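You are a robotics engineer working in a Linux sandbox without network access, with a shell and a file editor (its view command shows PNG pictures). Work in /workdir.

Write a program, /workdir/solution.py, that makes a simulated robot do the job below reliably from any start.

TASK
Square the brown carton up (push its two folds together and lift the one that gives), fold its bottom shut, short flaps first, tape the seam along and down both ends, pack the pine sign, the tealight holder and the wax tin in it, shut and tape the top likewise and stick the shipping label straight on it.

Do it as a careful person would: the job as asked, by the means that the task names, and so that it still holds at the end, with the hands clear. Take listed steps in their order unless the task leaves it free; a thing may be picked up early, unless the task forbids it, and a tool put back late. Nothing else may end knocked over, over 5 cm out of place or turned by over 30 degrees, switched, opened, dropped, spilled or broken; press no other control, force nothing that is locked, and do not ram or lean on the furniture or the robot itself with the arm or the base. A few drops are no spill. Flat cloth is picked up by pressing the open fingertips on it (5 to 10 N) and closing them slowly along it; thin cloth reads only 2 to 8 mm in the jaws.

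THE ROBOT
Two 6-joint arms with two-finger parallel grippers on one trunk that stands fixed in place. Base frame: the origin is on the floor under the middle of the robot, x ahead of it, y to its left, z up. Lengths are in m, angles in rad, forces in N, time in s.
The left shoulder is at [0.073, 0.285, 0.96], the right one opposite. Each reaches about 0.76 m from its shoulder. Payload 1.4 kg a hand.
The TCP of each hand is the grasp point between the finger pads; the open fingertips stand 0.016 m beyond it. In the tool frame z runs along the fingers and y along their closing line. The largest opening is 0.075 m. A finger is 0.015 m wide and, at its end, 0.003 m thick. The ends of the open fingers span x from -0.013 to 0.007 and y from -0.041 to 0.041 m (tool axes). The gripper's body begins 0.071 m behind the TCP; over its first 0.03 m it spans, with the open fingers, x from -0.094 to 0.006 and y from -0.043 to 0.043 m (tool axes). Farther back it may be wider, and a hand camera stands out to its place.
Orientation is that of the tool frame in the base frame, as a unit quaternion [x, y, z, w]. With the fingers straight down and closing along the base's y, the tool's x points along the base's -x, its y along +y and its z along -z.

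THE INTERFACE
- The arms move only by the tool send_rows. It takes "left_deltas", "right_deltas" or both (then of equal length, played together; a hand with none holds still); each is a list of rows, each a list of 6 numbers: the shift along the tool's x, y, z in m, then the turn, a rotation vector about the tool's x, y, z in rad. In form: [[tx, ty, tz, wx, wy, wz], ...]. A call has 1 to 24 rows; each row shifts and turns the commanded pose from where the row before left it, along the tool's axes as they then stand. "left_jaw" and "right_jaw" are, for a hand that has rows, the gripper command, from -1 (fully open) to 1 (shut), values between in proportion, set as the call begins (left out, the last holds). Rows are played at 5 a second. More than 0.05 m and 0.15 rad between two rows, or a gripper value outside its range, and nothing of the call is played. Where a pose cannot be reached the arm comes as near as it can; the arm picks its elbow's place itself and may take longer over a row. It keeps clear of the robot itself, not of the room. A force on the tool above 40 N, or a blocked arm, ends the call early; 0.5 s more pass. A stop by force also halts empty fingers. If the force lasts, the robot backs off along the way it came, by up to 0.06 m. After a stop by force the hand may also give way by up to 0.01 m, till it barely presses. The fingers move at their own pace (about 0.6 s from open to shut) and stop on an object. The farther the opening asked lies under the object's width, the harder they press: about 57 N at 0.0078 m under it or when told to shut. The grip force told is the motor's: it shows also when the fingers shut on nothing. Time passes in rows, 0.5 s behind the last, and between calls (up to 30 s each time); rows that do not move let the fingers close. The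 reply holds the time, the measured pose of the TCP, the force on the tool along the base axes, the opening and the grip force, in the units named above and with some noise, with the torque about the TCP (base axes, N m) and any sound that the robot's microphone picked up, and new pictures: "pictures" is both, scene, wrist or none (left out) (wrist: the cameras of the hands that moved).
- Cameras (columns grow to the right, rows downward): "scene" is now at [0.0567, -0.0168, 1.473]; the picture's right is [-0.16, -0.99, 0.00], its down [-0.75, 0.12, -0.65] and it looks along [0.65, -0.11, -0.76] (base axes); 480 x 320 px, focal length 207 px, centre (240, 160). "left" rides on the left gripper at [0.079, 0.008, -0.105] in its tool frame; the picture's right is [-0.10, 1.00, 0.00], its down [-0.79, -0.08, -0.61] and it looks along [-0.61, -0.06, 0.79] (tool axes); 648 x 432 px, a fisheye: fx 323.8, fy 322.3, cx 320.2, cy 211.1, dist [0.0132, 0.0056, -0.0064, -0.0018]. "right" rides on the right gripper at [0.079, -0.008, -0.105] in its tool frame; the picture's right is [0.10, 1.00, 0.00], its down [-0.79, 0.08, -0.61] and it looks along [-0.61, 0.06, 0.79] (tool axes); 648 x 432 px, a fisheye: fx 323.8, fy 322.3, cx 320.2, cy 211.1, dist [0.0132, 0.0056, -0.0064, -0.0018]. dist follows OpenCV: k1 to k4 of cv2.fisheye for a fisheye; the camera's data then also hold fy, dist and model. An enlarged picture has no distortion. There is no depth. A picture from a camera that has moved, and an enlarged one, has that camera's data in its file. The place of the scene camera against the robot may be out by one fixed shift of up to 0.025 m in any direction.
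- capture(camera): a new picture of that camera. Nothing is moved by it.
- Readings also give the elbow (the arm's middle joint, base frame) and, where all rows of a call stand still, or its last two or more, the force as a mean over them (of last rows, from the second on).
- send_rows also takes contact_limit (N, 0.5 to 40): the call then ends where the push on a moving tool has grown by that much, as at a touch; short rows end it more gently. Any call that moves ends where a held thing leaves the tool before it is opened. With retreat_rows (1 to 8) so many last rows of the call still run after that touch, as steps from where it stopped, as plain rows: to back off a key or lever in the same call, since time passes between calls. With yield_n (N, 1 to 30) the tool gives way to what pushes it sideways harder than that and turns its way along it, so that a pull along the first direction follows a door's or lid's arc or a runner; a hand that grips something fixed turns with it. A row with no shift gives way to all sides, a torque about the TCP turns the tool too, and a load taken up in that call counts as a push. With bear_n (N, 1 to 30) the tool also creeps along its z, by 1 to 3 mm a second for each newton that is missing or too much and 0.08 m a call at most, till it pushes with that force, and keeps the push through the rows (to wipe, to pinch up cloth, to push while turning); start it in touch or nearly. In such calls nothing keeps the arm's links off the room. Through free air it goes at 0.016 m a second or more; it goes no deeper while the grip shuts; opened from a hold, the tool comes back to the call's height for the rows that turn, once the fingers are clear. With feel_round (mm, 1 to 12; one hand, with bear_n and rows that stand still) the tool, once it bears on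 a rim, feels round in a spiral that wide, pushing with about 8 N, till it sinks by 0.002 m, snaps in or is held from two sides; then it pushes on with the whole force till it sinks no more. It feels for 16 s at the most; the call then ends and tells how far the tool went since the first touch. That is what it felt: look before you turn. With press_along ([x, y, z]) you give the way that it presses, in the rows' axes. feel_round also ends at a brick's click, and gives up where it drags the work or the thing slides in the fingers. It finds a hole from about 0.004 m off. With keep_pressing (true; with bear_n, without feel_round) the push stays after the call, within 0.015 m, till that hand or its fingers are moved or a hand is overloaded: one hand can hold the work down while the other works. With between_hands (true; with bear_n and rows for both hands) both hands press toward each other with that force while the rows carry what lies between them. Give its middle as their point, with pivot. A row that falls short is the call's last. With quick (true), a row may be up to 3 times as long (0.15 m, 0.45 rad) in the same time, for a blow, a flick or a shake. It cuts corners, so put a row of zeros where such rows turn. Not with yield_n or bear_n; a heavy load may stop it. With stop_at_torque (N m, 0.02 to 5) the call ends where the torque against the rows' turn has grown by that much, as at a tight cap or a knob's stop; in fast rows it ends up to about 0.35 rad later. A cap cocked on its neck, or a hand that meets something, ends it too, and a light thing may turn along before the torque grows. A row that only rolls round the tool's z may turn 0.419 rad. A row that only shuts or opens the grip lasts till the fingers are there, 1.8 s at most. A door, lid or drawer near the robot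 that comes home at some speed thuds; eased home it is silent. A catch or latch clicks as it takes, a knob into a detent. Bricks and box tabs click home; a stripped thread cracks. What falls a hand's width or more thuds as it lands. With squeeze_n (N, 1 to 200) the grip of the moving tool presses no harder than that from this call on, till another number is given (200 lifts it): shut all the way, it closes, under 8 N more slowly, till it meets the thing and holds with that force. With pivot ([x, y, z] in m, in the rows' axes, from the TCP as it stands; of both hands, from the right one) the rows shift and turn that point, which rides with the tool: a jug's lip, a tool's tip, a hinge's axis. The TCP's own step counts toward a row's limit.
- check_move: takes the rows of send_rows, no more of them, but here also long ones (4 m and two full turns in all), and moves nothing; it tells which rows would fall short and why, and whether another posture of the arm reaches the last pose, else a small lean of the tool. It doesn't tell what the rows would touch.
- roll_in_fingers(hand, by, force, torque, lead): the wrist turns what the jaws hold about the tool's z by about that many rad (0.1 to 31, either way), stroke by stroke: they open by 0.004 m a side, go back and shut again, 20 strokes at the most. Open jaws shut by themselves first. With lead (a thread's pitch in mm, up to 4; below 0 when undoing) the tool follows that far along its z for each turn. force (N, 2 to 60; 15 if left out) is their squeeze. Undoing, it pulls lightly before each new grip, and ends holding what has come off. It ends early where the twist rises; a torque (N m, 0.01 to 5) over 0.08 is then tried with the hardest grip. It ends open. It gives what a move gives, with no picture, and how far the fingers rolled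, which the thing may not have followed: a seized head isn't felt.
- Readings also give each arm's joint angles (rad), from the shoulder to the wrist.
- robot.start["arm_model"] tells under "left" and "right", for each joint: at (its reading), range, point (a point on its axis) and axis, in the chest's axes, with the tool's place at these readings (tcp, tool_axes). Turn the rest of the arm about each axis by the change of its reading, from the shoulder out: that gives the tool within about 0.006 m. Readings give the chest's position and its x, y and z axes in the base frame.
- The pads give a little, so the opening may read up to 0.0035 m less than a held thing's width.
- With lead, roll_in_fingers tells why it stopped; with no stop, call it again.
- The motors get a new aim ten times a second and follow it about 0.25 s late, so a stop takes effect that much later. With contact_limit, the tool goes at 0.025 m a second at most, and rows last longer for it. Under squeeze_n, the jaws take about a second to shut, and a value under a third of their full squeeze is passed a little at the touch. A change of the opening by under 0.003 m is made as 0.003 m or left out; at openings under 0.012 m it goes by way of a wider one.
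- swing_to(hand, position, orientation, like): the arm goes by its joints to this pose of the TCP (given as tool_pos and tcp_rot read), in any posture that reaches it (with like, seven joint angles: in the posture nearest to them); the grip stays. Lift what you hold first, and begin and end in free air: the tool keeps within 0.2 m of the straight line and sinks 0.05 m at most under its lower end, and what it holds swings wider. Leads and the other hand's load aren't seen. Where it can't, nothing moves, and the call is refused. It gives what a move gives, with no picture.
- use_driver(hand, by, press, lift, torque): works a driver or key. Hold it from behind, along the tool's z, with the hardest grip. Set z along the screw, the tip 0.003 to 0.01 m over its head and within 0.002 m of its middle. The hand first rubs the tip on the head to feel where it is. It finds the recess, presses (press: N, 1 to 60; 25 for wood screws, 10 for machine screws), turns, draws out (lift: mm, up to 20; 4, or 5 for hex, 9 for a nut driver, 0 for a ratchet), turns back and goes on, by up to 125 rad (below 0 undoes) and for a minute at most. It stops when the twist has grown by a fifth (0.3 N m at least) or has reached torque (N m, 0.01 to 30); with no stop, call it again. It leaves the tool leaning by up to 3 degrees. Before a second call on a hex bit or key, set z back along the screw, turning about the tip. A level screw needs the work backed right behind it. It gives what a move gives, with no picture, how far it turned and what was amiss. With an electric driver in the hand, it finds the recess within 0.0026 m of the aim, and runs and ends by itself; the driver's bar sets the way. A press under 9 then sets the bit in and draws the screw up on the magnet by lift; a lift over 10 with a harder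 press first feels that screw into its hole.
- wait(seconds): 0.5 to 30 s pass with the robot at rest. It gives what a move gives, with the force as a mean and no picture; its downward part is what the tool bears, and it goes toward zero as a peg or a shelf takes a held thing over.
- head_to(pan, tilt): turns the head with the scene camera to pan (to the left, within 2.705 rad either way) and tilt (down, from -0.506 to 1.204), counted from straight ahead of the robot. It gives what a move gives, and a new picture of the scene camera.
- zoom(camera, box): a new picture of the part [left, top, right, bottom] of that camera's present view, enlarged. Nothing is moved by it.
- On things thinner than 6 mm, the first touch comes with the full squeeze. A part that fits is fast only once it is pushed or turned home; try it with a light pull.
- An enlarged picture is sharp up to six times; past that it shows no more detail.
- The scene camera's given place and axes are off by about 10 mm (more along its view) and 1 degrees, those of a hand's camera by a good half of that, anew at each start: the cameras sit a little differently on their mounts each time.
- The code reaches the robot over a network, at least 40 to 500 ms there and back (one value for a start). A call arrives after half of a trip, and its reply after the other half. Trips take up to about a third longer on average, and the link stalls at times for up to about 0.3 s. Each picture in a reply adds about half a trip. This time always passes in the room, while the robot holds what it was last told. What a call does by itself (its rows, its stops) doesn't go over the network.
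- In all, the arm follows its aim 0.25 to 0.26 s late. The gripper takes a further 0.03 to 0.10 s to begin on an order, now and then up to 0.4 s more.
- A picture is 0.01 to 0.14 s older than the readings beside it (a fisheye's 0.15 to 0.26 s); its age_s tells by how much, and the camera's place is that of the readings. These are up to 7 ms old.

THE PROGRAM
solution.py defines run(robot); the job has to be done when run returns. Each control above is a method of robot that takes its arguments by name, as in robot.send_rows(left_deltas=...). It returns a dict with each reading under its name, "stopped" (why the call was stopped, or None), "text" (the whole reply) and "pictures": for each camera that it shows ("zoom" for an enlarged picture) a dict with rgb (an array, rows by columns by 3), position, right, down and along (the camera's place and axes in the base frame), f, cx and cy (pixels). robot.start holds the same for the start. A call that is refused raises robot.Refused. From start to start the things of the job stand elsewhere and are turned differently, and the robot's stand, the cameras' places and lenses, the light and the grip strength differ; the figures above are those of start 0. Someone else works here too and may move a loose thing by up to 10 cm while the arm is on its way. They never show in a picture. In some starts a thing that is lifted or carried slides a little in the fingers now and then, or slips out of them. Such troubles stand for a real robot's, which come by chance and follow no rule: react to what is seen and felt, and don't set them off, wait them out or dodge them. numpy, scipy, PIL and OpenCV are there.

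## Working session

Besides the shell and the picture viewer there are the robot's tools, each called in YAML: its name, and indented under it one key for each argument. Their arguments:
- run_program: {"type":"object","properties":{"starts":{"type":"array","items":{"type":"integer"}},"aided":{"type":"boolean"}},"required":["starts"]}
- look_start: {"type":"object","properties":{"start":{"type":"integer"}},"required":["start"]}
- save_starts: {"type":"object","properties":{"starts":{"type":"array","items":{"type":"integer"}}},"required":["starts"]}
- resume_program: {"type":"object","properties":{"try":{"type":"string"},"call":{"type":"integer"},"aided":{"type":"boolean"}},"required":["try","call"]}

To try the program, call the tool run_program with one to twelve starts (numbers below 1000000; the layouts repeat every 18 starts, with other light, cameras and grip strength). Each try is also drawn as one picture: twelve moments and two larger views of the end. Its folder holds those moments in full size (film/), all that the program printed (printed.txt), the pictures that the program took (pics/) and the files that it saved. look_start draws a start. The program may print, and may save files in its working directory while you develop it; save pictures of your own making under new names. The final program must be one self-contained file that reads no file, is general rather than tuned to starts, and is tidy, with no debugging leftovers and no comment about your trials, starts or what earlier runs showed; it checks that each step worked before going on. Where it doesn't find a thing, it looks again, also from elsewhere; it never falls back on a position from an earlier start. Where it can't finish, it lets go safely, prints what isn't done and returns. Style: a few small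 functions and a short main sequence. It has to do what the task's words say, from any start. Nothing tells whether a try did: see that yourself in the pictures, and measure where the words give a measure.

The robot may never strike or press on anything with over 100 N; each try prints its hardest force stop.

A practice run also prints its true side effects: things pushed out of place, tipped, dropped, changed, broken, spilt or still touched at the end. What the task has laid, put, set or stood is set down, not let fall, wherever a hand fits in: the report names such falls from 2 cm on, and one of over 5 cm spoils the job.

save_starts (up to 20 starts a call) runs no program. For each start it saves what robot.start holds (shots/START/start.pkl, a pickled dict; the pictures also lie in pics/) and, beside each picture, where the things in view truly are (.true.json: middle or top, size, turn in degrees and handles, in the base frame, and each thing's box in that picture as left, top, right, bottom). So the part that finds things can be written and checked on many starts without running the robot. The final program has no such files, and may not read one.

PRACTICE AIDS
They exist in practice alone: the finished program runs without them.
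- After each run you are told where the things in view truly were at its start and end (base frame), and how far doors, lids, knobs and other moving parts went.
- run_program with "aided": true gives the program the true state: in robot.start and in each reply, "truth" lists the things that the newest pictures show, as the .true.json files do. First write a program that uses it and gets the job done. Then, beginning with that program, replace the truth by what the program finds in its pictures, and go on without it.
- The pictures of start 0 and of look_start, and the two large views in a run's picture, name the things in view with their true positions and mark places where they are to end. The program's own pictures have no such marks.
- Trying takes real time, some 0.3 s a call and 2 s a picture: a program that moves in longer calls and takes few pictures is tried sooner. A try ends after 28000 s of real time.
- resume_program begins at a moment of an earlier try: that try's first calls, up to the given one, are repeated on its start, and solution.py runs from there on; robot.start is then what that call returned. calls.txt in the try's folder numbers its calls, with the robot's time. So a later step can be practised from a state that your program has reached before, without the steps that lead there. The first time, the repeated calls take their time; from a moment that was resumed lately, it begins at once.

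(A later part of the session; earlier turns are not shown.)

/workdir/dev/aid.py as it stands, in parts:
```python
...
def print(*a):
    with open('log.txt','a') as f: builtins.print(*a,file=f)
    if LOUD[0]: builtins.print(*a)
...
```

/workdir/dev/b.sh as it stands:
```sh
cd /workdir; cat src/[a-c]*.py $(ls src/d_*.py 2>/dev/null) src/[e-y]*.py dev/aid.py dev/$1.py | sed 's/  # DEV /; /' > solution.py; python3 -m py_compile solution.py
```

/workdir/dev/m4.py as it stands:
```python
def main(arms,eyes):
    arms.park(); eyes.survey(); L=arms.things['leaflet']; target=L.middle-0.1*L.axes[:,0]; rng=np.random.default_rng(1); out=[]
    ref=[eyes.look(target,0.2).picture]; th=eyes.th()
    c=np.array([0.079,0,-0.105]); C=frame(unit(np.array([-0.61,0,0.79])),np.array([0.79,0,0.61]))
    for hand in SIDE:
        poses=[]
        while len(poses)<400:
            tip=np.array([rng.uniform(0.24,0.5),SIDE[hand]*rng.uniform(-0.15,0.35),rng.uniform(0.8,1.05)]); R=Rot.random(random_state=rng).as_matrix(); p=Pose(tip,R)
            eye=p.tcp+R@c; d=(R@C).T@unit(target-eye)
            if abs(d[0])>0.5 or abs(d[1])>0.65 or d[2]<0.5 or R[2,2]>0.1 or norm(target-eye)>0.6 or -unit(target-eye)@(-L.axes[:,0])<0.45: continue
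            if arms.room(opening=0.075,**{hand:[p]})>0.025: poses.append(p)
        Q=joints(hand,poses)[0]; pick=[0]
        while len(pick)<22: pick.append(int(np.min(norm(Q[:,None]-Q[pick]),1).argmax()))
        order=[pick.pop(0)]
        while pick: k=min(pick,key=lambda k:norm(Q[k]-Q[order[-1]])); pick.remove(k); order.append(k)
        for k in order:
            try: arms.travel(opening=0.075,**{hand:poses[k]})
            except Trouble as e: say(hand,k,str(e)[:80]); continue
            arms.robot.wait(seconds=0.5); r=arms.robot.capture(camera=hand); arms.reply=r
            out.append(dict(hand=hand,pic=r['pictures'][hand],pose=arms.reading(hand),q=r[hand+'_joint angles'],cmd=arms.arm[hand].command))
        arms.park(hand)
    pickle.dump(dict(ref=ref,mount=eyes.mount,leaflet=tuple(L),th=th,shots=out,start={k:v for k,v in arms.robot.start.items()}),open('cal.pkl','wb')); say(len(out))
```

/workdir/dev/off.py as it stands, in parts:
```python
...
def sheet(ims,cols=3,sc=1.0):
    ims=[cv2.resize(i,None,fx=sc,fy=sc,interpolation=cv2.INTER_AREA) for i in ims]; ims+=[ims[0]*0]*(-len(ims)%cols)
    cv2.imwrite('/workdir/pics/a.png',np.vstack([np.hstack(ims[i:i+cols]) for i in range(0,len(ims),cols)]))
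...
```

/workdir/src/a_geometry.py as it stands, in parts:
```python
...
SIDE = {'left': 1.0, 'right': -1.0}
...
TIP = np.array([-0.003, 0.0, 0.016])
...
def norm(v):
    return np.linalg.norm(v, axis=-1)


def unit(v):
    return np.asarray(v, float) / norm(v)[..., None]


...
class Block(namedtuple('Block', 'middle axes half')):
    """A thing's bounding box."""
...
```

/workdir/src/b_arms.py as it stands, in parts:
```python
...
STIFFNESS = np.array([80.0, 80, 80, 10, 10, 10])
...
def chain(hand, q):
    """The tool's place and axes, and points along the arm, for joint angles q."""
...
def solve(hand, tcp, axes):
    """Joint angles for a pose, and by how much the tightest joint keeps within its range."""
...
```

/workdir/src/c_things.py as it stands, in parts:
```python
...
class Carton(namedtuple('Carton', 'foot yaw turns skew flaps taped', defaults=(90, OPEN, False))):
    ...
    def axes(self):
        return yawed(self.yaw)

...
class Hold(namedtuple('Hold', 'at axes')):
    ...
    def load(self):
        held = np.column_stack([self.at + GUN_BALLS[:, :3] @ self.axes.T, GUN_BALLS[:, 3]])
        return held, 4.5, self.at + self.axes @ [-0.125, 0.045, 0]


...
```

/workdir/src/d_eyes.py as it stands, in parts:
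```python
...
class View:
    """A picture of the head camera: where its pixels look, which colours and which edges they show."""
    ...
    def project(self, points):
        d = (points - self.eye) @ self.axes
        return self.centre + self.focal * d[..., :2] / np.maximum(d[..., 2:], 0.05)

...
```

run_program:
  starts: [3,9,7]
  aided: true

```text
start 3: the program ran to its end; ended at 44 s after 26 calls; force stops 0; side effects: none; picture: runs/143_start3/film.png
truly, at the start (base frame, m): pine sign middle [0.529, -0.335, 0.764], turned -68.0 degrees; brown carton inside top [0.348, 0.069, 0.818], turned -96.0 degrees; tealight holder middle [0.433, -0.423, 0.775], turned -74.0 degrees; wax tin middle [0.399, -0.331, 0.769], turned -70.0 degrees; shipping label middle [0.569, 0.495, 0.83], turned -93.0 degrees; brown carton back bottom flap middle [0.289, -0.076, 0.751], turned to 0.0 degrees (shut 90.0, open 0.0); brown carton left bottom flap middle [0.311, 0.103, 0.748], turned to 0.0 degrees (shut 90.0, open 0.0); brown carton front bottom flap middle [0.304, 0.074, 0.742], turned to 0.0 degrees (shut 90.0, open 0.0); brown carton back wall middle [0.378, -0.084, 0.751], turned to 178.0 degrees (shut 90.0, open 0.0); brown carton left wall middle [0.396, 0.095, 0.748], turned to 2.0 degrees (shut 90.0, open 0.0); brown carton back top flap middle [0.466, -0.093, 0.751], turned to 0.0 degrees (shut 90.0, open 0.0); brown carton left top flap middle [0.48, 0.086, 0.748], turned to 0.0 degrees (shut 90.0, open 0.0); brown carton front top flap middle [0.481, 0.056, 0.742], turned to 0.0 degrees (shut 90.0, open 0.0); red work board middle [0.463, -0.359, 0.747], turned -70.0 degrees; carton leaflet middle [0.689, 0.014, 0.873], turned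 -91.0 degrees; red tape gun middle [0.491, 0.358, 0.784], turned -3.0 degrees
truly, at the end (base frame, m): brown carton middle [0.393, 0.065, 0.742], turned -96.0 degrees; pine sign middle [0.529, -0.335, 0.764], turned -68.0 degrees; brown carton inside top [0.348, 0.069, 0.818], turned -96.0 degrees; tealight holder middle [0.433, -0.423, 0.775], turned -74.0 degrees; wax tin middle [0.399, -0.331, 0.769], turned -70.0 degrees; brown carton left bottom flap middle [0.311, 0.103, 0.748], turned to 0.0 degrees (shut 90.0, open 0.0); brown carton front bottom flap middle [0.304, 0.074, 0.742], turned to 0.0 degrees (shut 90.0, open 0.0); brown carton left wall middle [0.396, 0.095, 0.748], turned to 2.0 degrees (shut 90.0, open 0.0); brown carton back bottom flap middle [0.289, -0.076, 0.751], turned to 0.0 degrees (shut 90.0, open 0.0); brown carton back wall middle [0.378, -0.084, 0.751], turned to 178.0 degrees (shut 90.0, open 0.0); red work board middle [0.463, -0.359, 0.747], turned -70.0 degrees; brown carton left top flap middle [0.48, 0.086, 0.748], turned to 0.0 degrees (shut 90.0, open 0.0); brown carton right bottom flap middle [0.29, -0.106, 0.744], turned to -0.0 degrees (shut 90.0, open 0.0); brown carton front top flap middle [0.481, 0.056, 0.742], turned to 0.0 degrees (shut 90.0, open 0.0); brown carton right wall middle [0.375, -0.115, 0.744], turned to 2.0 degrees (shut 90.0, open 0.0); brown carton back top flap middle [0.466, -0.093, 0.751], turned to 0.0 degrees (shut 90.0, open 0.0)
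truly, parts that move: brown carton back bottom flap turns from 90 (shut) to 0 (open) degrees: 0 at the start, 0 to 0 on the way, 0 at the end; brown carton left bottom flap turns from 90 (shut) to 0 (open) degrees: 0 at the start, 0 to 0 on the way, 0 at the end; brown carton front bottom flap turns from 90 (shut) to 0 (open) degrees: 0 at the start, 0 to 0 on the way, 0 at the end; brown carton back wall turns from 90 (shut) to 0 (open) degrees: 178 at the start, 178 to 178 on the way, 178 at the end; brown carton left wall turns from 90 (shut) to 0 (open) degrees: 2 at the start, 2 to 2 on the way, 2 at the end; brown carton back top flap turns from 90 (shut) to 0 (open) degrees: 0 at the start, 0 to 0 on the way, 0 at the end; brown carton left top flap turns from 90 (shut) to 0 (open) degrees: 0 at the start, 0 to 0 on the way, 0 at the end; brown carton front top flap turns from 90 (shut) to 0 (open) degrees: 0 at the start, 0 to 0 on the way, 0 at the end
Traceback (most recent call last):
  File "solution.py", line 2092, in run
    try: main(arms,EYE[0])
         ~~~~^^^^^^^^^^^^^
  File "solution.py", line 2130, in main
    out.append(dict(hand=hand,pic=r['pictures'][hand],pose=arms.reading(hand),q=r[hand+'_joint angles'],cmd=arms.arm[hand].command))
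                                                           ~~~~~~~~~~~~^^^^^^
  File "solution.py", line 239, in reading
    return np.array(self.reply[hand + '_tool_pos']), Rot.from_quat(self.reply[hand + '_tcp_rot']).as_matrix()
                    ~~~~~~~~~~^^^^^^^^^^^^^^^^^^^^
KeyError: 'left_tool_pos'

start 9: the program ran to its end; ended at 45 s after 26 calls; force stops 0; side effects: none; picture: runs/143_start9/film.png
truly, at the start (base frame, m): pine sign middle [0.41, -0.355, 0.764], turned 16.0 degrees; brown carton inside top [0.332, -0.01, 0.818], turned -88.0 degrees; tealight holder middle [0.489, -0.459, 0.775], turned 10.0 degrees; wax tin middle [0.394, -0.484, 0.769], turned 14.0 degrees; shipping label middle [0.566, 0.392, 0.83], turned -89.0 degrees; brown carton left bottom flap middle [0.29, 0.019, 0.748], turned to 0.0 degrees (shut 90.0, open 0.0); brown carton back bottom flap middle [0.293, -0.161, 0.751], turned to 0.0 degrees (shut 90.0, open 0.0); brown carton back wall middle [0.381, -0.158, 0.751], turned to 178.0 degrees (shut 90.0, open 0.0); brown carton front bottom flap middle [0.288, -0.012, 0.742], turned to 0.0 degrees (shut 90.0, open 0.0); brown carton left wall middle [0.375, 0.022, 0.748], turned to 2.0 degrees (shut 90.0, open 0.0); brown carton back top flap middle [0.47, -0.155, 0.751], turned to 0.0 degrees (shut 90.0, open 0.0); brown carton left top flap middle [0.46, 0.024, 0.748], turned to 0.0 degrees (shut 90.0, open 0.0); brown carton front top flap middle [0.465, -0.006, 0.742], turned to 0.0 degrees (shut 90.0, open 0.0); red work board middle [0.428, -0.423, 0.747], turned 14.0 degrees; red tape gun middle [0.496, 0.252, 0.784], turned 1.0 degrees; carton leaflet middle [0.68, -0.112, 0.873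], turned -88.0 degrees
truly, at the end (base frame, m): brown carton middle [0.376, -0.009, 0.742], turned -88.0 degrees; pine sign middle [0.41, -0.355, 0.764], turned 16.0 degrees; brown carton inside top [0.332, -0.01, 0.818], turned -88.0 degrees; tealight holder middle [0.489, -0.459, 0.775], turned 10.0 degrees; wax tin middle [0.394, -0.484, 0.769], turned 14.0 degrees; brown carton left bottom flap middle [0.29, 0.019, 0.748], turned to 0.0 degrees (shut 90.0, open 0.0); brown carton left wall middle [0.375, 0.022, 0.748], turned to 2.0 degrees (shut 90.0, open 0.0); brown carton front bottom flap middle [0.288, -0.012, 0.742], turned to 0.0 degrees (shut 90.0, open 0.0); brown carton left top flap middle [0.46, 0.024, 0.748], turned to 0.0 degrees (shut 90.0, open 0.0); red work board middle [0.428, -0.423, 0.747], turned 14.0 degrees; brown carton front top flap middle [0.465, -0.006, 0.742], turned to 0.0 degrees (shut 90.0, open 0.0); red tape gun middle [0.496, 0.252, 0.784], turned 1.0 degrees; brown carton back bottom flap middle [0.293, -0.161, 0.751], turned to 0.0 degrees (shut 90.0, open 0.0); brown carton back wall middle [0.381, -0.158, 0.751], turned to 178.0 degrees (shut 90.0, open 0.0); black work board middle [0.502, 0.319, 0.747], turned -89.0 degrees; brown carton right bottom flap middle [0.297, -0.191, 0.744], turned to -0.0 degrees (shut 90.0, open 0.0)
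truly, parts that move: brown carton left bottom flap turns from 90 (shut) to 0 (open) degrees: 0 at the start, 0 to 0 on the way, 0 at the end; brown carton back bottom flap turns from 90 (shut) to 0 (open) degrees: 0 at the start, 0 to 0 on the way, 0 at the end; brown carton back wall turns from 90 (shut) to 0 (open) degrees: 178 at the start, 178 to 178 on the way, 178 at the end; brown carton front bottom flap turns from 90 (shut) to 0 (open) degrees: 0 at the start, 0 to 0 on the way, 0 at the end; brown carton left wall turns from 90 (shut) to 0 (open) degrees: 2 at the start, 2 to 2 on the way, 2 at the end; brown carton back top flap turns from 90 (shut) to 0 (open) degrees: 0 at the start, 0 to 0 on the way, 0 at the end; brown carton left top flap turns from 90 (shut) to 0 (open) degrees: 0 at the start, 0 to 0 on the way, 0 at the end; brown carton front top flap turns from 90 (shut) to 0 (open) degrees: 0 at the start, 0 to 0 on the way, 0 at the end
Traceback (most recent call last):
  File "solution.py", line 2092, in run
    try: main(arms,EYE[0])
         ~~~~^^^^^^^^^^^^^
  File "solution.py", line 2130, in main
    out.append(dict(hand=hand,pic=r['pictures'][hand],pose=arms.reading(hand),q=r[hand+'_joint angles'],cmd=arms.arm[hand].command))
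                                                           ~~~~~~~~~~~~^^^^^^
  File "solution.py", line 239, in reading
    return np.array(self.reply[hand + '_tool_pos']), Rot.from_quat(self.reply[hand + '_tcp_rot']).as_matrix()
                    ~~~~~~~~~~^^^^^^^^^^^^^^^^^^^^
KeyError: 'left_tool_pos'

start 7: the program ran to its end; ended at 40 s after 26 calls; force stops 0; side effects: none; picture: runs/143_start7/film.png
truly, at the start (base frame, m): pine sign middle [0.495, -0.566, 0.764], turned 175.0 degrees; brown carton inside top [0.409, -0.025, 0.818], turned -86.0 degrees; tealight holder middle [0.461, -0.44, 0.775], turned 169.0 degrees; wax tin middle [0.558, -0.453, 0.769], turned 173.0 degrees; shipping label middle [0.563, 0.333, 0.83], turned -93.0 degrees; brown carton left bottom flap middle [0.367, 0.003, 0.748], turned to 0.0 degrees (shut 90.0, open 0.0); brown carton front bottom flap middle [0.365, -0.028, 0.742], turned to 0.0 degrees (shut 90.0, open 0.0); brown carton left wall middle [0.452, 0.008, 0.748], turned to 2.0 degrees (shut 90.0, open 0.0); red tape gun middle [0.484, 0.197, 0.784], turned -3.0 degrees; brown carton back bottom flap middle [0.375, -0.177, 0.751], turned to 0.0 degrees (shut 90.0, open 0.0); brown carton left top flap middle [0.537, 0.014, 0.748], turned to 0.0 degrees (shut 90.0, open 0.0); brown carton front top flap middle [0.543, -0.016, 0.742], turned to 0.0 degrees (shut 90.0, open 0.0); brown carton right bottom flap middle [0.381, -0.207, 0.744], turned to -0.0 degrees (shut 90.0, open 0.0); brown carton back wall middle [0.464, -0.171, 0.751], turned to 178.0 degrees (shut 90.0, open 0.0); black work board middle [0.494, 0.264, 0.747], turned -93.0 degrees; red work board middle [0.504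, -0.496, 0.747], turned 173.0 degrees
truly, at the end (base frame, m): pine sign middle [0.495, -0.566, 0.764], turned 175.0 degrees; brown carton inside top [0.409, -0.025, 0.818], turned -86.0 degrees; tealight holder middle [0.461, -0.44, 0.775], turned 169.0 degrees; wax tin middle [0.558, -0.453, 0.769], turned 173.0 degrees; brown carton front bottom flap middle [0.365, -0.028, 0.742], turned to 0.0 degrees (shut 90.0, open 0.0); brown carton left bottom flap middle [0.367, 0.003, 0.748], turned to 0.0 degrees (shut 90.0, open 0.0); brown carton back bottom flap middle [0.375, -0.177, 0.751], turned to 0.0 degrees (shut 90.0, open 0.0); brown carton right bottom flap middle [0.381, -0.207, 0.744], turned to -0.0 degrees (shut 90.0, open 0.0); brown carton left wall middle [0.452, 0.008, 0.748], turned to 2.0 degrees (shut 90.0, open 0.0); brown carton back wall middle [0.464, -0.171, 0.751], turned to 178.0 degrees (shut 90.0, open 0.0); brown carton right wall middle [0.466, -0.202, 0.744], turned to 2.0 degrees (shut 90.0, open 0.0); brown carton left top flap middle [0.537, 0.014, 0.748], turned to 0.0 degrees (shut 90.0, open 0.0); brown carton front top flap middle [0.543, -0.016, 0.742], turned to 0.0 degrees (shut 90.0, open 0.0); brown carton back top flap middle [0.553, -0.166, 0.751], turned to 0.0 degrees (shut 90.0, open 0.0); brown carton right top flap middle [0.551, -0.196, 0.744], turned to -0.0 degrees (shut 90.0, open 0.0); red work board middle [0.504, -0.496, 0.747], turned 173.0 degrees
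truly, parts that move: brown carton left bottom flap turns from 90 (shut) to 0 (open) degrees: 0 at the start, 0 to 0 on the way, 0 at the end; brown carton front bottom flap turns from 90 (shut) to 0 (open) degrees: 0 at the start, 0 to 0 on the way, 0 at the end; brown carton left wall turns from 90 (shut) to 0 (open) degrees: 2 at the start, 2 to 2 on the way, 2 at the end; brown carton back bottom flap turns from 90 (shut) to 0 (open) degrees: 0 at the start, 0 to 0 on the way, 0 at the end; brown carton left top flap turns from 90 (shut) to 0 (open) degrees: 0 at the start, 0 to 0 on the way, 0 at the end; brown carton front top flap turns from 90 (shut) to 0 (open) degrees: 0 at the start, 0 to 0 on the way, 0 at the end; brown carton right bottom flap turns from 90 (shut) to 0 (open) degrees: -0 at the start, -0 to -0 on the way, -0 at the end; brown carton back wall turns from 90 (shut) to 0 (open) degrees: 178 at the start, 178 to 178 on the way, 178 at the end
Traceback (most recent call last):
  File "solution.py", line 2092, in run
    try: main(arms,EYE[0])
         ~~~~^^^^^^^^^^^^^
  File "solution.py", line 2130, in main
    out.append(dict(hand=hand,pic=r['pictures'][hand],pose=arms.reading(hand),q=r[hand+'_joint angles'],cmd=arms.arm[hand].command))
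                                                           ~~~~~~~~~~~~^^^^^^
  File "solution.py", line 239, in reading
    return np.array(self.reply[hand + '_tool_pos']), Rot.from_quat(self.reply[hand + '_tcp_rot']).as_matrix()
                    ~~~~~~~~~~^^^^^^^^^^^^^^^^^^^^
KeyError: 'left_tool_pos'
```

```bash
cd /workdir && sed -i "s/arms.robot.wait(seconds=0.5); r=arms.robot.capture(camera=hand); arms.reply=r/arms.reply=arms.robot.wait(seconds=0.5); r=arms.robot.capture(camera=hand)/; s/q=r\[hand+'_joint angles'\]/q=arms.reply[hand+'_joint angles']/" dev/m4.py && sh dev/b.sh m4; wc -l src/*.py | tail -1
```

```text
 1915 total
```

run_program:
  starts: [3,9,7]
  aided: true

```text
start 3: the program ran to its end; ended at 300 s after 162 calls; force stops 0; side effects: none; picture: runs/144_start3/film.png
truly, at the start (base frame, m): pine sign middle [0.529, -0.335, 0.764], turned -68.0 degrees; brown carton inside top [0.348, 0.069, 0.818], turned -96.0 degrees; tealight holder middle [0.433, -0.423, 0.775], turned -74.0 degrees; wax tin middle [0.399, -0.331, 0.769], turned -70.0 degrees; shipping label middle [0.569, 0.495, 0.83], turned -93.0 degrees; brown carton back bottom flap middle [0.289, -0.076, 0.751], turned to 0.0 degrees (shut 90.0, open 0.0); brown carton left bottom flap middle [0.311, 0.103, 0.748], turned to 0.0 degrees (shut 90.0, open 0.0); brown carton front bottom flap middle [0.304, 0.074, 0.742], turned to 0.0 degrees (shut 90.0, open 0.0); brown carton back wall middle [0.378, -0.084, 0.751], turned to 178.0 degrees (shut 90.0, open 0.0); brown carton left wall middle [0.396, 0.095, 0.748], turned to 2.0 degrees (shut 90.0, open 0.0); brown carton back top flap middle [0.466, -0.093, 0.751], turned to 0.0 degrees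 (shut 90.0, open 0.0); brown carton left top flap middle [0.48, 0.086, 0.748], turned to 0.0 degrees (shut 90.0, open 0.0); brown carton front top flap middle [0.481, 0.056, 0.742], turned to 0.0 degrees (shut 90.0, open 0.0); red work board middle [0.463, -0.359, 0.747], turned -70.0 degrees; carton leaflet middle [0.689, 0.014, 0.873], turned -91.0 degrees; red tape gun middle [0.491, 0.358, 0.784], turned -3.0 degrees
truly, at the end (base frame, m): pine sign middle [0.529, -0.335, 0.764], turned -68.0 degrees; brown carton inside top [0.348, 0.069, 0.818], turned -96.0 degrees; tealight holder middle [0.433, -0.423, 0.775], turned -74.0 degrees; wax tin middle [0.399, -0.331, 0.769], turned -70.0 degrees; shipping label middle [0.569, 0.495, 0.83], turned -93.0 degrees; red work board middle [0.463, -0.359, 0.747], turned -70.0 degrees; black work board middle [0.5, 0.426, 0.747], turned -93.0 degrees; red tape gun middle [0.491, 0.358, 0.784], turned -3.0 degrees; label feeder middle [0.595, 0.493, 0.792], turned -93.0 degrees
truly, parts that move: brown carton back bottom flap turns from 90 (shut) to 0 (open) degrees: 0 at the start, 0 to 0 on the way, 0 at the end; brown carton left bottom flap turns from 90 (shut) to 0 (open) degrees: 0 at the start, 0 to 0 on the way, 0 at the end; brown carton front bottom flap turns from 90 (shut) to 0 (open) degrees: 0 at the start, 0 to 0 on the way, 0 at the end; brown carton back wall turns from 90 (shut) to 0 (open) degrees: 178 at the start, 178 to 178 on the way, 178 at the end; brown carton left wall turns from 90 (shut) to 0 (open) degrees: 2 at the start, 2 to 2 on the way, 2 at the end; brown carton back top flap turns from 90 (shut) to 0 (open) degrees: 0 at the start, 0 to 0 on the way, 0 at the end; brown carton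 left top flap turns from 90 (shut) to 0 (open) degrees: 0 at the start, 0 to 0 on the way, 0 at the end; brown carton front top flap turns from 90 (shut) to 0 (open) degrees: 0 at the start, 0 to 0 on the way, 0 at the end
left 295 the arm was stopped: out of reach
43

start 9: the program ran to its end; ended at 307 s after 164 calls; force stops 0; side effects: none; picture: runs/144_start9/film.png
truly, at the start (base frame, m): pine sign middle [0.41, -0.355, 0.764], turned 16.0 degrees; brown carton inside top [0.332, -0.01, 0.818], turned -88.0 degrees; tealight holder middle [0.489, -0.459, 0.775], turned 10.0 degrees; wax tin middle [0.394, -0.484, 0.769], turned 14.0 degrees; shipping label middle [0.566, 0.392, 0.83], turned -89.0 degrees; brown carton left bottom flap middle [0.29, 0.019, 0.748], turned to 0.0 degrees (shut 90.0, open 0.0); brown carton back bottom flap middle [0.293, -0.161, 0.751], turned to 0.0 degrees (shut 90.0, open 0.0); brown carton back wall middle [0.381, -0.158, 0.751], turned to 178.0 degrees (shut 90.0, open 0.0); brown carton front bottom flap middle [0.288, -0.012, 0.742], turned to 0.0 degrees (shut 90.0, open 0.0); brown carton left wall middle [0.375, 0.022, 0.748], turned to 2.0 degrees (shut 90.0, open 0.0); brown carton back top flap middle [0.47, -0.155, 0.751], turned to 0.0 degrees (shut 90.0, open 0.0); brown carton left top flap middle [0.46, 0.024, 0.748], turned to 0.0 degrees (shut 90.0, open 0.0); brown carton front top flap middle [0.465, -0.006, 0.742], turned to 0.0 degrees (shut 90.0, open 0.0); red work board middle [0.428, -0.423, 0.747], turned 14.0 degrees; red tape gun middle [0.496, 0.252, 0.784], turned 1.0 degrees; carton leaflet middle [0.68, -0.112, 0.873], turned -88.0 degrees
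truly, at the end (base frame, m): pine sign middle [0.41, -0.355, 0.764], turned 16.0 degrees; tealight holder middle [0.489, -0.459, 0.775], turned 10.0 degrees; wax tin middle [0.394, -0.484, 0.769], turned 14.0 degrees; shipping label middle [0.566, 0.392, 0.83], turned -89.0 degrees; red work board middle [0.428, -0.423, 0.747], turned 14.0 degrees; black work board middle [0.502, 0.319, 0.747], turned -89.0 degrees; brown carton right bottom flap middle [0.297, -0.191, 0.744], turned to -0.0 degrees (shut 90.0, open 0.0); red tape gun middle [0.496, 0.252, 0.784], turned 1.0 degrees; label feeder middle [0.592, 0.393, 0.792], turned -89.0 degrees; brown carton back bottom flap middle [0.293, -0.161, 0.751], turned to 0.0 degrees (shut 90.0, open 0.0)
truly, parts that move: brown carton left bottom flap turns from 90 (shut) to 0 (open) degrees: 0 at the start, 0 to 0 on the way, 0 at the end; brown carton back bottom flap turns from 90 (shut) to 0 (open) degrees: 0 at the start, 0 to 0 on the way, 0 at the end; brown carton back wall turns from 90 (shut) to 0 (open) degrees: 178 at the start, 178 to 178 on the way, 178 at the end; brown carton front bottom flap turns from 90 (shut) to 0 (open) degrees: 0 at the start, 0 to 0 on the way, 0 at the end; brown carton left wall turns from 90 (shut) to 0 (open) degrees: 2 at the start, 2 to 2 on the way, 2 at the end; brown carton back top flap turns from 90 (shut) to 0 (open) degrees: 0 at the start, 0 to 0 on the way, 0 at the end; brown carton left top flap turns from 90 (shut) to 0 (open) degrees: 0 at the start, 0 to 0 on the way, 0 at the end; brown carton front top flap turns from 90 (shut) to 0 (open) degrees: 0 at the start, 0 to 0 on the way, 0 at the end
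right 155 the arm was stopped: out of reach
43

start 7: the program ran to its end; ended at 279 s after 163 calls; force stops 0; side effects: none; picture: runs/144_start7/film.png
truly, at the start (base frame, m): pine sign middle [0.495, -0.566, 0.764], turned 175.0 degrees; brown carton inside top [0.409, -0.025, 0.818], turned -86.0 degrees; tealight holder middle [0.461, -0.44, 0.775], turned 169.0 degrees; wax tin middle [0.558, -0.453, 0.769], turned 173.0 degrees; shipping label middle [0.563, 0.333, 0.83], turned -93.0 degrees; brown carton left bottom flap middle [0.367, 0.003, 0.748], turned to 0.0 degrees (shut 90.0, open 0.0); brown carton front bottom flap middle [0.365, -0.028, 0.742], turned to 0.0 degrees (shut 90.0, open 0.0); brown carton left wall middle [0.452, 0.008, 0.748], turned to 2.0 degrees (shut 90.0, open 0.0); red tape gun middle [0.484, 0.197, 0.784], turned -3.0 degrees; brown carton back bottom flap middle [0.375, -0.177, 0.751], turned to 0.0 degrees (shut 90.0, open 0.0); brown carton left top flap middle [0.537, 0.014, 0.748], turned to 0.0 degrees (shut 90.0, open 0.0); brown carton front top flap middle [0.543, -0.016, 0.742], turned to 0.0 degrees (shut 90.0, open 0.0); brown carton right bottom flap middle [0.381, -0.207, 0.744], turned to -0.0 degrees (shut 90.0, open 0.0); brown carton back wall middle [0.464, -0.171, 0.751], turned to 178.0 degrees (shut 90.0, open 0.0); black work board middle [0.494, 0.264, 0.747], turned -93.0 degrees; red work board middle [0.504, -0.496, 0.747], turned 173.0 degrees
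truly, at the end (base frame, m): pine sign middle [0.495, -0.566, 0.764], turned 175.0 degrees; brown carton inside top [0.409, -0.025, 0.818], turned -86.0 degrees; tealight holder middle [0.461, -0.44, 0.775], turned 169.0 degrees; wax tin middle [0.558, -0.453, 0.769], turned 173.0 degrees; shipping label middle [0.563, 0.333, 0.83], turned -93.0 degrees; red work board middle [0.504, -0.496, 0.747], turned 173.0 degrees; brown carton right bottom flap middle [0.381, -0.207, 0.744], turned to -0.0 degrees (shut 90.0, open 0.0); brown carton back bottom flap middle [0.375, -0.177, 0.751], turned to 0.0 degrees (shut 90.0, open 0.0); black work board middle [0.494, 0.264, 0.747], turned -93.0 degrees; brown carton right wall middle [0.466, -0.202, 0.744], turned to 2.0 degrees (shut 90.0, open 0.0)
truly, parts that move: brown carton left bottom flap turns from 90 (shut) to 0 (open) degrees: 0 at the start, 0 to 0 on the way, 0 at the end; brown carton front bottom flap turns from 90 (shut) to 0 (open) degrees: 0 at the start, 0 to 0 on the way, 0 at the end; brown carton left wall turns from 90 (shut) to 0 (open) degrees: 2 at the start, 2 to 2 on the way, 2 at the end; brown carton back bottom flap turns from 90 (shut) to 0 (open) degrees: 0 at the start, 0 to 0 on the way, 0 at the end; brown carton left top flap turns from 90 (shut) to 0 (open) degrees: 0 at the start, 0 to 0 on the way, 0 at the end; brown carton front top flap turns from 90 (shut) to 0 (open) degrees: 0 at the start, 0 to 0 on the way, 0 at the end; brown carton right bottom flap turns from 90 (shut) to 0 (open) degrees: -0 at the start, -0 to -0 on the way, -0 at the end; brown carton back wall turns from 90 (shut) to 0 (open) degrees: 178 at the start, 178 to 178 on the way, 178 at the end
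44
```

```bash
cd /workdir && cat > dev/cal1.py <<'E'
exec(open('/workdir/dev/off.py').read())
def fish(pic,d):
    r=np.hypot(d[...,0],d[...,1])+1e-12; th=np.arctan2(r,d[...,2]); k=pic['dist']; t=th*(1+k[0]*th**2+k[1]*th**4+k[2]*th**6+k[3]*th**8)
    return np.stack([pic['cx']-0.5+pic['f']*t*d[...,0]/r,pic['cy']-0.5+pic['fy']*t*d[...,1]/r],-1)
def cam(pic): return np.array(pic['position']),np.column_stack([pic[k] for k in ('right','down','along')])
ims=[]
for s in sys.argv[2:]:
    D=pickle.load(open('/workdir/runs/%s_start%s/cal.pkl'%(sys.argv[1],s),'rb')); L=Block(*D['leaflet']); v=View(D['ref'][0],D['mount'])
    o=L.middle-0.1*L.axes[:,0]; U,V=np.meshgrid(np.arange(0.23,-0.23,-0.001),np.arange(0.17,-0.17,-0.001)); G=o+U[...,None]*L.axes[:,1]+V[...,None]*L.axes[:,2]
    def flat(rgb,px): return cv2.remap(cv2.cvtColor(rgb,cv2.COLOR_RGB2GRAY),*np.moveaxis(px,-1,0).astype(np.float32),cv2.INTER_LINEAR)
    ref=flat(v.picture['rgb'],v.project(G)); sift=cv2.SIFT_create(contrastThreshold=0.02); k0,d0=sift.detectAndCompute(ref,None); ims.append(ref); out=[]
    at=lambda p:o+(0.23-0.001*p[:,:1])*L.axes[:,1]+(0.17-0.001*p[:,1:])*L.axes[:,2]
    for sh in D['shots']:
        p,R=cam(sh['pic']); im=flat(sh['pic']['rgb'],fish(sh['pic'],(G-p)@R)); k1,d1=sift.detectAndCompute(im,None)
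        if len(ims)%4: ims.append(im)
        if d1 is None or len(k1)<5: continue
        m=[a for a,b in cv2.BFMatcher().knnMatch(d1,d0,k=2) if a.distance<0.8*b.distance]
        if len(m)<12: continue
        a=np.array([k1[x.queryIdx].pt for x in m]); b=np.array([k0[x.trainIdx].pt for x in m]); H,ok=cv2.findHomography(a,b,cv2.RANSAC,2.0); ok=ok.ravel()>0
        if ok.sum()<12: continue
        out.append(dict(hand=sh['hand'],pose=sh['pose'],q=sh['q'],cmd=sh['cmd'],cam=(p,R),wr=unit((at(a[ok])-p)@R),hr=unit(at(b[ok])-v.eye)))
    print(s,[len(x['wr']) for x in out],D['th'].get('carton leaflet'),o)
    pickle.dump(dict(shots=out,eye=v.eye,o=o,axes=L.axes),open('/tmp/cal%s.pkl'%s,'wb'))
sheet([cv2.cvtColor(i,cv2.COLOR_GRAY2BGR) for i in ims],4,0.55)
E
python3 dev/cal1.py 144 3 9 7
```

```text
3 [47, 16, 94, 148, 37, 166, 90, 91, 67, 85, 47, 90, 139, 99, 114, 97, 74, 77, 75, 107, 77, 68, 38, 15, 105, 85, 80, 120, 98, 51, 38, 21, 74, 113, 75, 13, 47, 83, 69, 42, 68, 141, 90] None [0.682 0.012 0.868]
9 [40, 17, 15, 21, 13, 36, 54, 51, 73, 26, 20, 37, 63, 48, 28, 45, 45, 56, 63, 75, 98, 95, 15, 24, 67, 44, 60, 66, 91, 69, 89, 63, 34, 53, 90, 60, 87, 64, 52, 86, 116, 103] None [ 0.672 -0.118  0.868]
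7 [18, 18, 35, 26, 40, 46, 30, 26, 20, 41, 16, 15, 55, 28, 39, 13, 47, 21, 24, 60, 73, 27, 19, 30, 44, 29, 28, 14, 30, 22, 15, 18, 32, 28, 12, 39, 52, 28, 28, 30] None [ 0.733 -0.168  0.868]
```

View /workdir/pics/a.png

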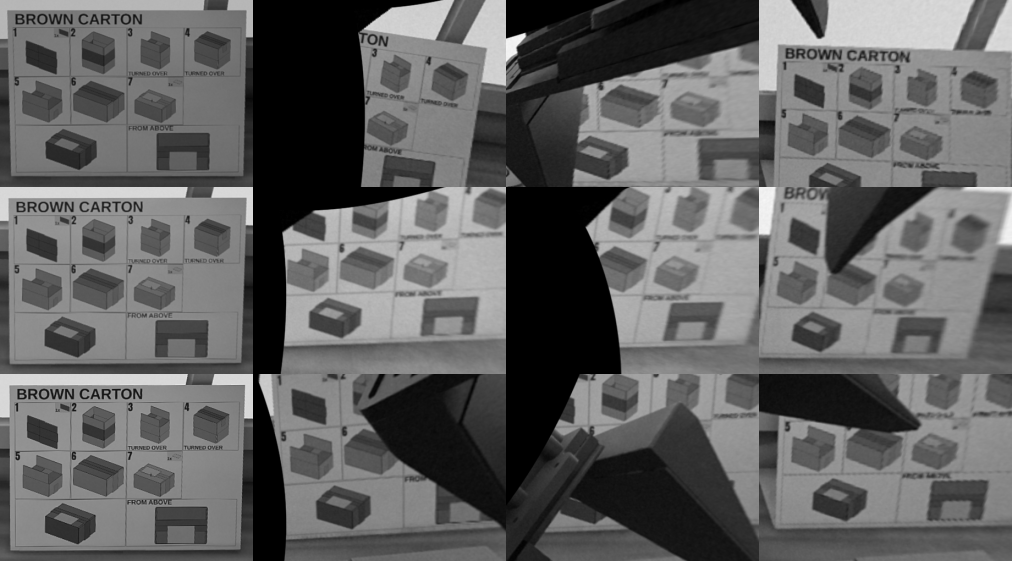

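```bash
cd /workdir && cat > dev/cal2.py <<'E'
exec(open('/workdir/dev/off.py').read())
def pts(D,hr,pl):
    n=unit(D['axes'][:,0]+pl[1]*D['axes'][:,1]+pl[2]*D['axes'][:,2]); o=D['o']+pl[0]*n
    return D['eye']+hr*((o-D['eye'])@n/(hr@n))[:,None]
def qof(sh): return solve(sh['hand'],*sh['pose'])[0]
MASS=None
def grav(hand,q):
    # torques per joint from unit masses: upper arm, forearm, wrist, hand
    def P(q):
        tcp,ax,(root,el,bend,wr,kn)=chain(hand,q); return np.stack([(root+el)/2,(bend+wr)/2,(wr+kn)/2,tcp+ax@[-0.035,0,-0.105]],-2)[...,2]
    z=P(q+1e-4*np.eye(7,6)); return -9.81*((z[:6]-z[6])/1e-4)@[1.5,1.0,0.8,0.8]
def model(sh,x,use):
    h=sh['hand']; q=qof(sh) if 'qq' not in sh else sh['qq']; sh['qq']=q
    if 'tau' not in sh: sh['tau']=grav(h,q); sh['fk']=chain(h,q)[:2]
    dq=x[:6]+use[0]*x[12:18]*sh['tau']/STIFFNESS+use[1]*x[18:24]*np.tanh(sh['tau']/0.1)
    t,R,_=chain(h,q+dq); t0,R0=sh['fk']; p,C=sh['cam']
    p=t+R@(R0.T@(p-t0)+x[6:9]); C=R@Rot.from_rotvec(x[9:12]).as_matrix()@R0.T@C
    return p,C,t+R@TIP-t0-R0@TIP,Rot.from_matrix(R@R0.T).as_rotvec()
def fitall(D,use):
    def res(X):
        r=[]
        for sh in D['shots']:
            p,C,*_=model(sh,X[3:27] if sh['hand']=='left' else X[27:],use); r.append(324*(unit((pts(D,sh['hr'][::2],X[:3])-p)@C)-sh['wr'][::2]).ravel())
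        return np.concatenate(r+[X/0.1])
    s=least_squares(res,np.zeros(51),loss='soft_l1'); return s.x,np.sqrt(np.mean(s.fun[:-51]**2)*1.5)
if __name__=='__main__':
  for s in (3,9,7):
    D=pickle.load(open('/tmp/cal%s.pkl'%s,'rb'))
    for use in ((0,0),(1,0),(1,1)):
        X,rms=fitall(D,use); print(s,use,'rms %.2f'%rms,'plane',X[:3])
        for h,x in (('left',X[3:27]),('right',X[27:])):
            E=np.array([np.r_[model(sh,x,use)[2:]] for sh in D['shots'] if sh['hand']==h])
            print('  ',h[0],'off',np.degrees(x[:6]).round(1),'cam',(1000*x[6:9]).round(),np.degrees(x[9:12]).round(1),'flex',x[13:18].round(2),'play',np.degrees(x[19:]).round(1),'tip',(1000*E[:,:3].mean(0)).round(),(1000*E[:,:3].std(0)).round(),'rot %.1f'%np.degrees(norm(E[:,3:])).mean())
E
time python3 dev/cal2.py
```

```text
3 (0, 0) rms 2.91 plane [ 0.001 -0.005  0.06 ]
   l off [  -0.1   -0.8    2.9   -9.8   -0.7 -157.7] cam [-241.   31.    2.] [  1.    1.2 153.8] flex [-0.  0. -0. -0.  0.] play [ 0. -0. -0. -0. -0.] tip [ 31. -13.  29.] [35. 55. 43.] rot 157.4
   r off [-0.7  2.1 -1.8  0.1  0.6  4.9] cam [ -3. -18.   3.] [-0.4  0.1 -5.4] flex [0. 0. 0. 0. 0.] play [0. 0. 0. 0. 0.] tip [ 7.  1. -5.] [2. 4. 5.] rot 5.3
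3 (1, 0) rms 2.30 plane [0.001 0.005 0.059]
   l off [-0.3 -3.   3.7 -8.7 -0.5 -7.1] cam [ 0. 12.  3.] [ 0.5 -0.5  3. ] flex [ 0.22 -0.09 -0.04  0.18  0.15] play [ 0.  0. -0. -0.  0.] tip [ 5. -7. 10.] [11.  8. 12.] rot 9.2
   r off [-0.8  2.5 -1.8 -0.3  0.6  0.8] cam [-0. -8.  3.] [-0.2 -0.1 -1.1] flex [-0.08  0.03  0.06  0.18  0.52] play [0. 0. 0. 0. 0.] tip [ 7. -0. -5.] [1. 4. 3.] rot 1.4
3 (1, 1) rms 2.17 plane [-0.004  0.003  0.064]
   l off [ -0.3  -3.9   2.1  -8.1  -0.5 131.8] cam [-201. -103.    0.] [  -0.    -1.  -136.1] flex [ 0.27 -0.09 -0.01 -0.29 -0.02] play [-0.1  2.1 -0.7  0.9  0.6] tip [26.  3. 24.] [28. 47. 47.] rot 132.4
   r off [-0.7  1.8 -0.6 -0.3  0.6 -0.4] cam [-2. -5.  3.] [-0.1  0.  -0. ] flex [-0.04  0.01  0.05 -0.1  -0.05] play [-0.2 -0.6 -0.   0.5  0.7] tip [ 5. -1. -3.] [1. 3. 2.] rot 0.7
9 (0, 0) rms 3.09 plane [ 0.005 -0.007  0.061]
   l off [ 1.   3.5 -3.   3.9 -1.1 -2.4] cam [11.  9.  0.] [ 0.6 -1.   2.9] flex [ 0. -0.  0. -0.  0.] play [-0.  0. -0.  0.  0.] tip [  4.   3. -15.] [4. 4. 9.] rot 5.4
   r off [-0.2  0.5  1.7 -7.2 -0.1 -0.3] cam [ -3. -10.   1.] [-0.4 -0.8 -1. ] flex [0. 0. 0. 0. 0.] play [0. 0. 0. 0. 0.] tip [ 8.  1. -2.] [ 7.  6. 11.] rot 4.9
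9 (1, 0) rms 2.20 plane [-0.005 -0.01   0.064]
   l off [ 1.1  3.8 -2.2  2.1 -1.5  5.7] cam [  7. -10.   5.] [ 0.2 -0.7 -4.8] flex [-0.17  0.09  0.13 -0.01  0.32] play [ 0. -0.  0. -0.  0.] tip [  4.   5. -15.] [3. 4. 7.] rot 5.7
   r off [ 0.  -4.1  2.  -5.2  0.  -2.1] cam [-3. -6.  0.] [-0.2 -0.7  0.7] flex [0.34 0.17 0.07 0.29 0.07] play [0. 0. 0. 0. 0.] tip [1. 0. 6.] [ 5.  4. 10.] rot 5.0
9 (1, 1) rms 2.16 plane [-0.004 -0.011  0.063]
   l off [ 1.2  2.2 -1.3 -8.  -1.6  3.8] cam [ 6. -7.  4.] [-0.  -0.6 -3. ] flex [-0.19  0.08  0.04  0.1   0.02] play [ 2.2 -1.3 10.8 -0.4  0.4] tip [  4.   4. -15.] [3. 4. 7.] rot 4.4
   r off [-0.  -3.9  1.1 -5.3 -0.  -4.2] cam [-3. -1.  1.] [-0.2 -0.8  2.8] flex [ 0.31  0.13  0.09  0.12 -0.04] play [ 0.2  1.1 -0.1  0.3  0.2] tip [ 2. -1.  5.] [ 6.  4. 10.] rot 5.8
7 (0, 0) rms 17.35 plane [-0.023 -0.002  0.112]
   l off [  0.3   0.   -0.6   5.    0.8 -11.2] cam [-13.  22.   3.] [-0.4  0.2 10.4] flex [ 0. -0.  0. -0. -0.] play [-0.  0. -0. -0.  0.] tip [-5.  7. -5.] [7. 5. 7.] rot 11.2
   r off [-0.6  0.1 -1.1  6.2  1.1  4.1] cam [-7. -8. 10.] [-0.7 -1.1 -3.8] flex [0. 0. 0. 0. 0.] play [0. 0. 0. 0. 0.] tip [-11.  -3.  -3.] [7. 7. 9.] rot 6.4
7 (1, 0) rms 17.30 plane [-0.014 -0.001  0.111]
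   l off [ 0.4  1.3 -1.6  5.2  0.9 -4.9] cam [-9. 11.  4.] [-0.2  0.2  4.2] flex [-0.05  0.03  0.    0.13  0.03] play [ 0. -0. -0. -0.  0.] tip [-1.  7. -8.] [5. 4. 6.] rot 6.0
   r off [-0.8  2.1 -2.5  5.2  1.   1.6] cam [-7. -4. 13.] [-0.7 -1.2 -1.5] flex [-0.1   0.13  0.14  0.03  0.4 ] play [0. 0. 0. 0. 0.] tip [-6. -4. -6.] [6. 5. 8.] rot 5.6
7 (1, 1) rms 17.31 plane [-0.014  0.     0.11 ]
   l off [ 0.4  0.5 -0.6  4.8  0.9 -5.8] cam [-9. 14.  6.] [-0.1  0.2  5.2] flex [-0.02  0.03  0.08 -0.12  0.  ] play [ 0.5 -0.6 -0.3  0.6 -0.1] tip [-2.  7. -8.] [5. 4. 6.] rot 6.6
   r off [-0.8  2.  -1.2  5.1  1.1  1.6] cam [-6. -3. 12.] [-0.7 -1.1 -1.4] flex [-0.12  0.12  0.1   0.11  0.  ] play [ 0.2 -1.2  0.2 -0.1  0.3] tip [-6. -4. -6.] [6. 5. 8.] rot 5.6
real	2m9.270s
user	2m42.950s
sys	0m0.248s
```

```bash
cd /workdir && cat > dev/cal2.py <<'E'
exec(open('/workdir/dev/off.py').read())
def grav(hand,q):
    def P(q):
        tcp,ax,(root,el,bend,wr,kn)=chain(hand,q); return np.stack([(root+el)/2,(bend+wr)/2,(wr+kn)/2,tcp+ax@[-0.035,0,-0.105]],-2)[...,2]
    z=P(q[:,None]+1e-4*np.eye(7,6)); return -9.81*((z[:,:6]-z[:,6:])/1e-4)@[1.5,1.0,0.8,0.8]
def prep(D,pick=None):
    out={}
    for h in SIDE:
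        S=[s for s in D['shots'] if s['hand']==h]
        if pick is not None: S=[S[i] for i in pick(len(S))]
        q=np.array([solve(h,*s['pose'])[0] for s in S]); t0,R0,_=chain(h,q); k=[np.linspace(0,len(s['wr'])-1,16).astype(int) for s in S]
        out[h]=dict(q=q,tau=grav(h,q),c=R0[0].T@(S[0]['cam'][0]-t0[0]),C=R0[0].T@S[0]['cam'][1],wr=np.array([s['wr'][i] for s,i in zip(S,k)]),hr=np.array([s['hr'][i] for s,i in zip(S,k)]))
    return out
def trueq(d,x,use): return d['q']+0.06*x[:6]+use[0]*0.2*x[12:18]*d['tau']/STIFFNESS+use[1]*0.01*x[18:24]*np.tanh(d['tau']/0.1)
def fitall(D,P,use,head=1):
    def res(X):
        n=unit(D['axes']@[1,0.1*X[1],0.1*X[2]]); o=D['o']+0.03*X[0]*n; eye=D['eye']+head*0.004*X[3:6]; Rh=Rot.from_rotvec(head*0.005*X[6:9]).as_matrix(); r=[]
        for (h,d),x in zip(P.items(),X[9:].reshape(2,-1)):
            hr=d['hr']@Rh.T; G=eye+hr*((o-eye)@n/(hr@n))[...,None]; t,R,_=chain(h,trueq(d,x,use))
            p=t+R@(d['c']+0.003*x[6:9]); C=R@Rot.from_rotvec(0.006*x[9:12]).as_matrix()@d['C']
            r.append((324*(unit((G-p[:,None])@C)-d['wr'])).ravel())
        return np.concatenate(r)
    X=np.zeros(57)
    for sc in (20,5,2):
        def f(X): r=res(X); return np.r_[r/np.sqrt(1+np.abs(r/sc)**2)**0.5/2.5,X]
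        X=least_squares(f,X).x
    return X,np.median(norm(res(X).reshape(-1,3)))
def tips(P,X,use):
    E=[]
    for (h,d),x in zip(P.items(),X[9:].reshape(2,-1)):
        t,R,_=chain(h,trueq(d,x,use)); t0,R0,_=chain(h,d['q']); E.append(1000*(t+R@TIP-t0-R0@TIP))
    return E
if __name__=='__main__':
  for s in (3,9,7):
    D=pickle.load(open('/tmp/cal%s.pkl'%s,'rb')); P=prep(D); E0=None
    for use in ((1,1),(1,0),(0,0)):
        X,rms=fitall(D,P,use); E=tips(P,X,use); E0=E0 or E; print(s,use,'med %.2f'%rms,'head',(4*X[3:6]).round(),(0.29*X[6:9]).round(1))
        for h,x,e,e0 in zip(SIDE,X[9:].reshape(2,-1),E,E0):
            print('  ',h[0],'off',np.degrees(0.06*x[:6]).round(1),'cam',(3*x[6:9]).round(),(0.34*x[9:12]).round(1),*(['flex',(0.2*x[13:18]).round(2)] if use[0] else []),*(['play',(0.57*x[19:]).round(1)] if use[1] else []),'tip',e.mean(0).round(),e.std(0).round(),'diff %.1f'%np.sqrt((norm(e-e0)**2).mean()))
E
time python3 dev/cal2.py
```

```text
3 (1, 1) med 1.17 head [ 13. -10.  -8.] [ 0.2  0.  -1.6]
   l off [-2.  -2.   1.9 -7.9 -0.7 -3.9] cam [-1.  1.  8.] [ 0.2 -0.5 -0.1] flex [ 0.1  -0.07 -0.   -0.05  0.01] play [ 0.2  0.1 -0.2  0.3  0.1] tip [  3. -18.  14.] [13.  9. 10.] diff 0.0
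   r off [-2.9  1.  -0.7 -0.4  0.7 -0.5] cam [-3. -3.  2.] [0.  0.3 0.1] flex [ 0.    0.04  0.03 -0.02  0.03] play [ 0.  -0.   0.2  0.3  0.5] tip [ 10. -15.  -5.] [6. 5. 2.] diff 0.0
3 (1, 0) med 1.37 head [ 13. -10.  -8.] [ 0.2  0.1 -1.7]
   l off [-2.1 -1.4  1.8 -8.1 -0.6 -3.9] cam [-0.  1.  8.] [ 0.2 -0.5 -0.1] flex [ 0.09 -0.1  -0.02  0.15 -0.08] tip [  4. -19.  13.] [13. 10. 11.] diff 1.7
   r off [-3.   1.3 -1.1 -0.4  0.7 -0.4] cam [-3. -4.  1.] [-0.1  0.3  0.1] flex [0.   0.1  0.07 0.18 0.19] tip [ 11. -15.  -5.] [6. 5. 3.] diff 1.3
3 (0, 0) med 1.55 head [ 12. -13.  -7.] [ 0.2 -0.1 -2. ]
   l off [-2.4 -0.2  0.9 -8.6 -0.6 -3.8] cam [-0.  1.  8.] [ 0.3 -0.5 -0.1] tip [  5. -22.  13.] [15. 11. 11.] diff 5.7
   r off [-3.5  1.3 -0.6 -0.3  0.8 -0.5] cam [-3. -4.  0.] [-0.1  0.3  0.1] tip [ 13. -18.  -5.] [7. 6. 3.] diff 4.8
9 (1, 1) med 1.28 head [ 3. 15. -4.] [-0.3  0.2  2.1]
   l off [ 3.8  1.  -0.   3.  -1.8  0.6] cam [ 2. -1. -0.] [ 0.1 -0.3  0. ] flex [0.   0.06 0.06 0.14 0.03] play [ 0.  -0.   0.3  0.1  0.3] tip [  6.  23. -15.] [10.  6.  7.] diff 0.0
   r off [ 2.9 -1.4  0.5 -5.7  0.1 -1.3] cam [-4. -5.  2.] [ 0.2 -0.4  0.1] flex [ 0.15  0.09  0.08  0.09 -0.01] play [0.3 0.  0.  0.1 0. ] tip [ 2. 20.  5.] [ 8.  7. 11.] diff 0.0
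9 (1, 0) med 1.39 head [ 3. 15. -4.] [-0.3  0.2  2.1]
   l off [ 3.7  1.1 -0.1  3.3 -1.8  0.6] cam [ 2. -1. -1.] [ 0.1 -0.3  0. ] flex [-0.    0.07  0.05  0.15  0.1 ] tip [  6.  23. -14.] [10.  6.  7.] diff 0.4
   r off [ 2.8 -1.2  0.5 -5.6  0.1 -1.3] cam [-3. -4.  2.] [ 0.3 -0.4  0.1] flex [0.15 0.07 0.07 0.15 0.  ] tip [ 2. 20.  5.] [ 8.  6. 10.] diff 0.6
9 (0, 0) med 1.46 head [ 3. 18. -4.] [-0.3  0.1  2.4]
   l off [ 4.2  1.3  0.1  3.4 -1.7  0.6] cam [ 3. -2. -2.] [-0.  -0.3  0.1] tip [  8.  26. -15.] [11.  6.  7.] diff 3.8
   r off [ 3.2  0.6  0.1 -6.   0.1 -1.2] cam [-3. -5.  2.] [ 0.3 -0.4  0.1] tip [ 5. 23.  4.] [ 9.  8. 11.] diff 4.7
7 (1, 1) med 1.13 head [-12.   2.   3.] [-0.1  0.5 -0.1]
   l off [-0.3  0.   0.6  4.6  0.8 -0.8] cam [-9.  4.  4.] [-0.2  0.1 -0.1] flex [ 0.03 -0.03  0.04 -0.09  0.01] play [ 0.   0.  -0.3  0.5  0.1] tip [ -9.   8. -12.] [5. 6. 7.] diff 0.0
   r off [-0.6  0.7  0.   5.   1.1  0.5] cam [-8.  1.  6.] [-0.5 -0.9 -0. ] flex [-0.    0.03  0.03 -0.04  0.03] play [0.2 0.  0.2 0.2 0.6] tip [-13.  -5. -12.] [6. 7. 8.] diff 0.0
7 (1, 0) med 1.44 head [-11.   2.   1.] [-0.2  0.5  0. ]
   l off [-0.1  0.4  0.2  4.8  0.7 -0.8] cam [-9.  3.  3.] [-0.2  0.2 -0.1] flex [ 0.02 -0.03  0.    0.15  0.11] tip [ -8.   8. -13.] [5. 6. 7.] diff 1.5
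   r off [-0.6  1.2 -0.3  5.1  1.1  0.4] cam [-7.  0.  7.] [-0.5 -0.9  0. ] flex [-0.02  0.01  0.06  0.09  0.18] tip [-12.  -4. -12.] [6. 7. 8.] diff 1.5
7 (0, 0) med 1.51 head [-11.   0.   2.] [-0.2  0.5 -0.2]
   l off [-0.4  0.7  0.1  4.4  0.7 -0.9] cam [-8.  2.  3.] [-0.3  0.1 -0.1] tip [ -9.   6. -13.] [5. 5. 7.] diff 2.3
   r off [-0.9  1.   0.1  5.2  1.1  0.5] cam [-7.  1.  6.] [-0.6 -1.  -0. ] tip [-13.  -6. -12.] [6. 8. 8.] diff 1.8
real	0m6.842s
user	0m13.252s
sys	0m0.069s
```

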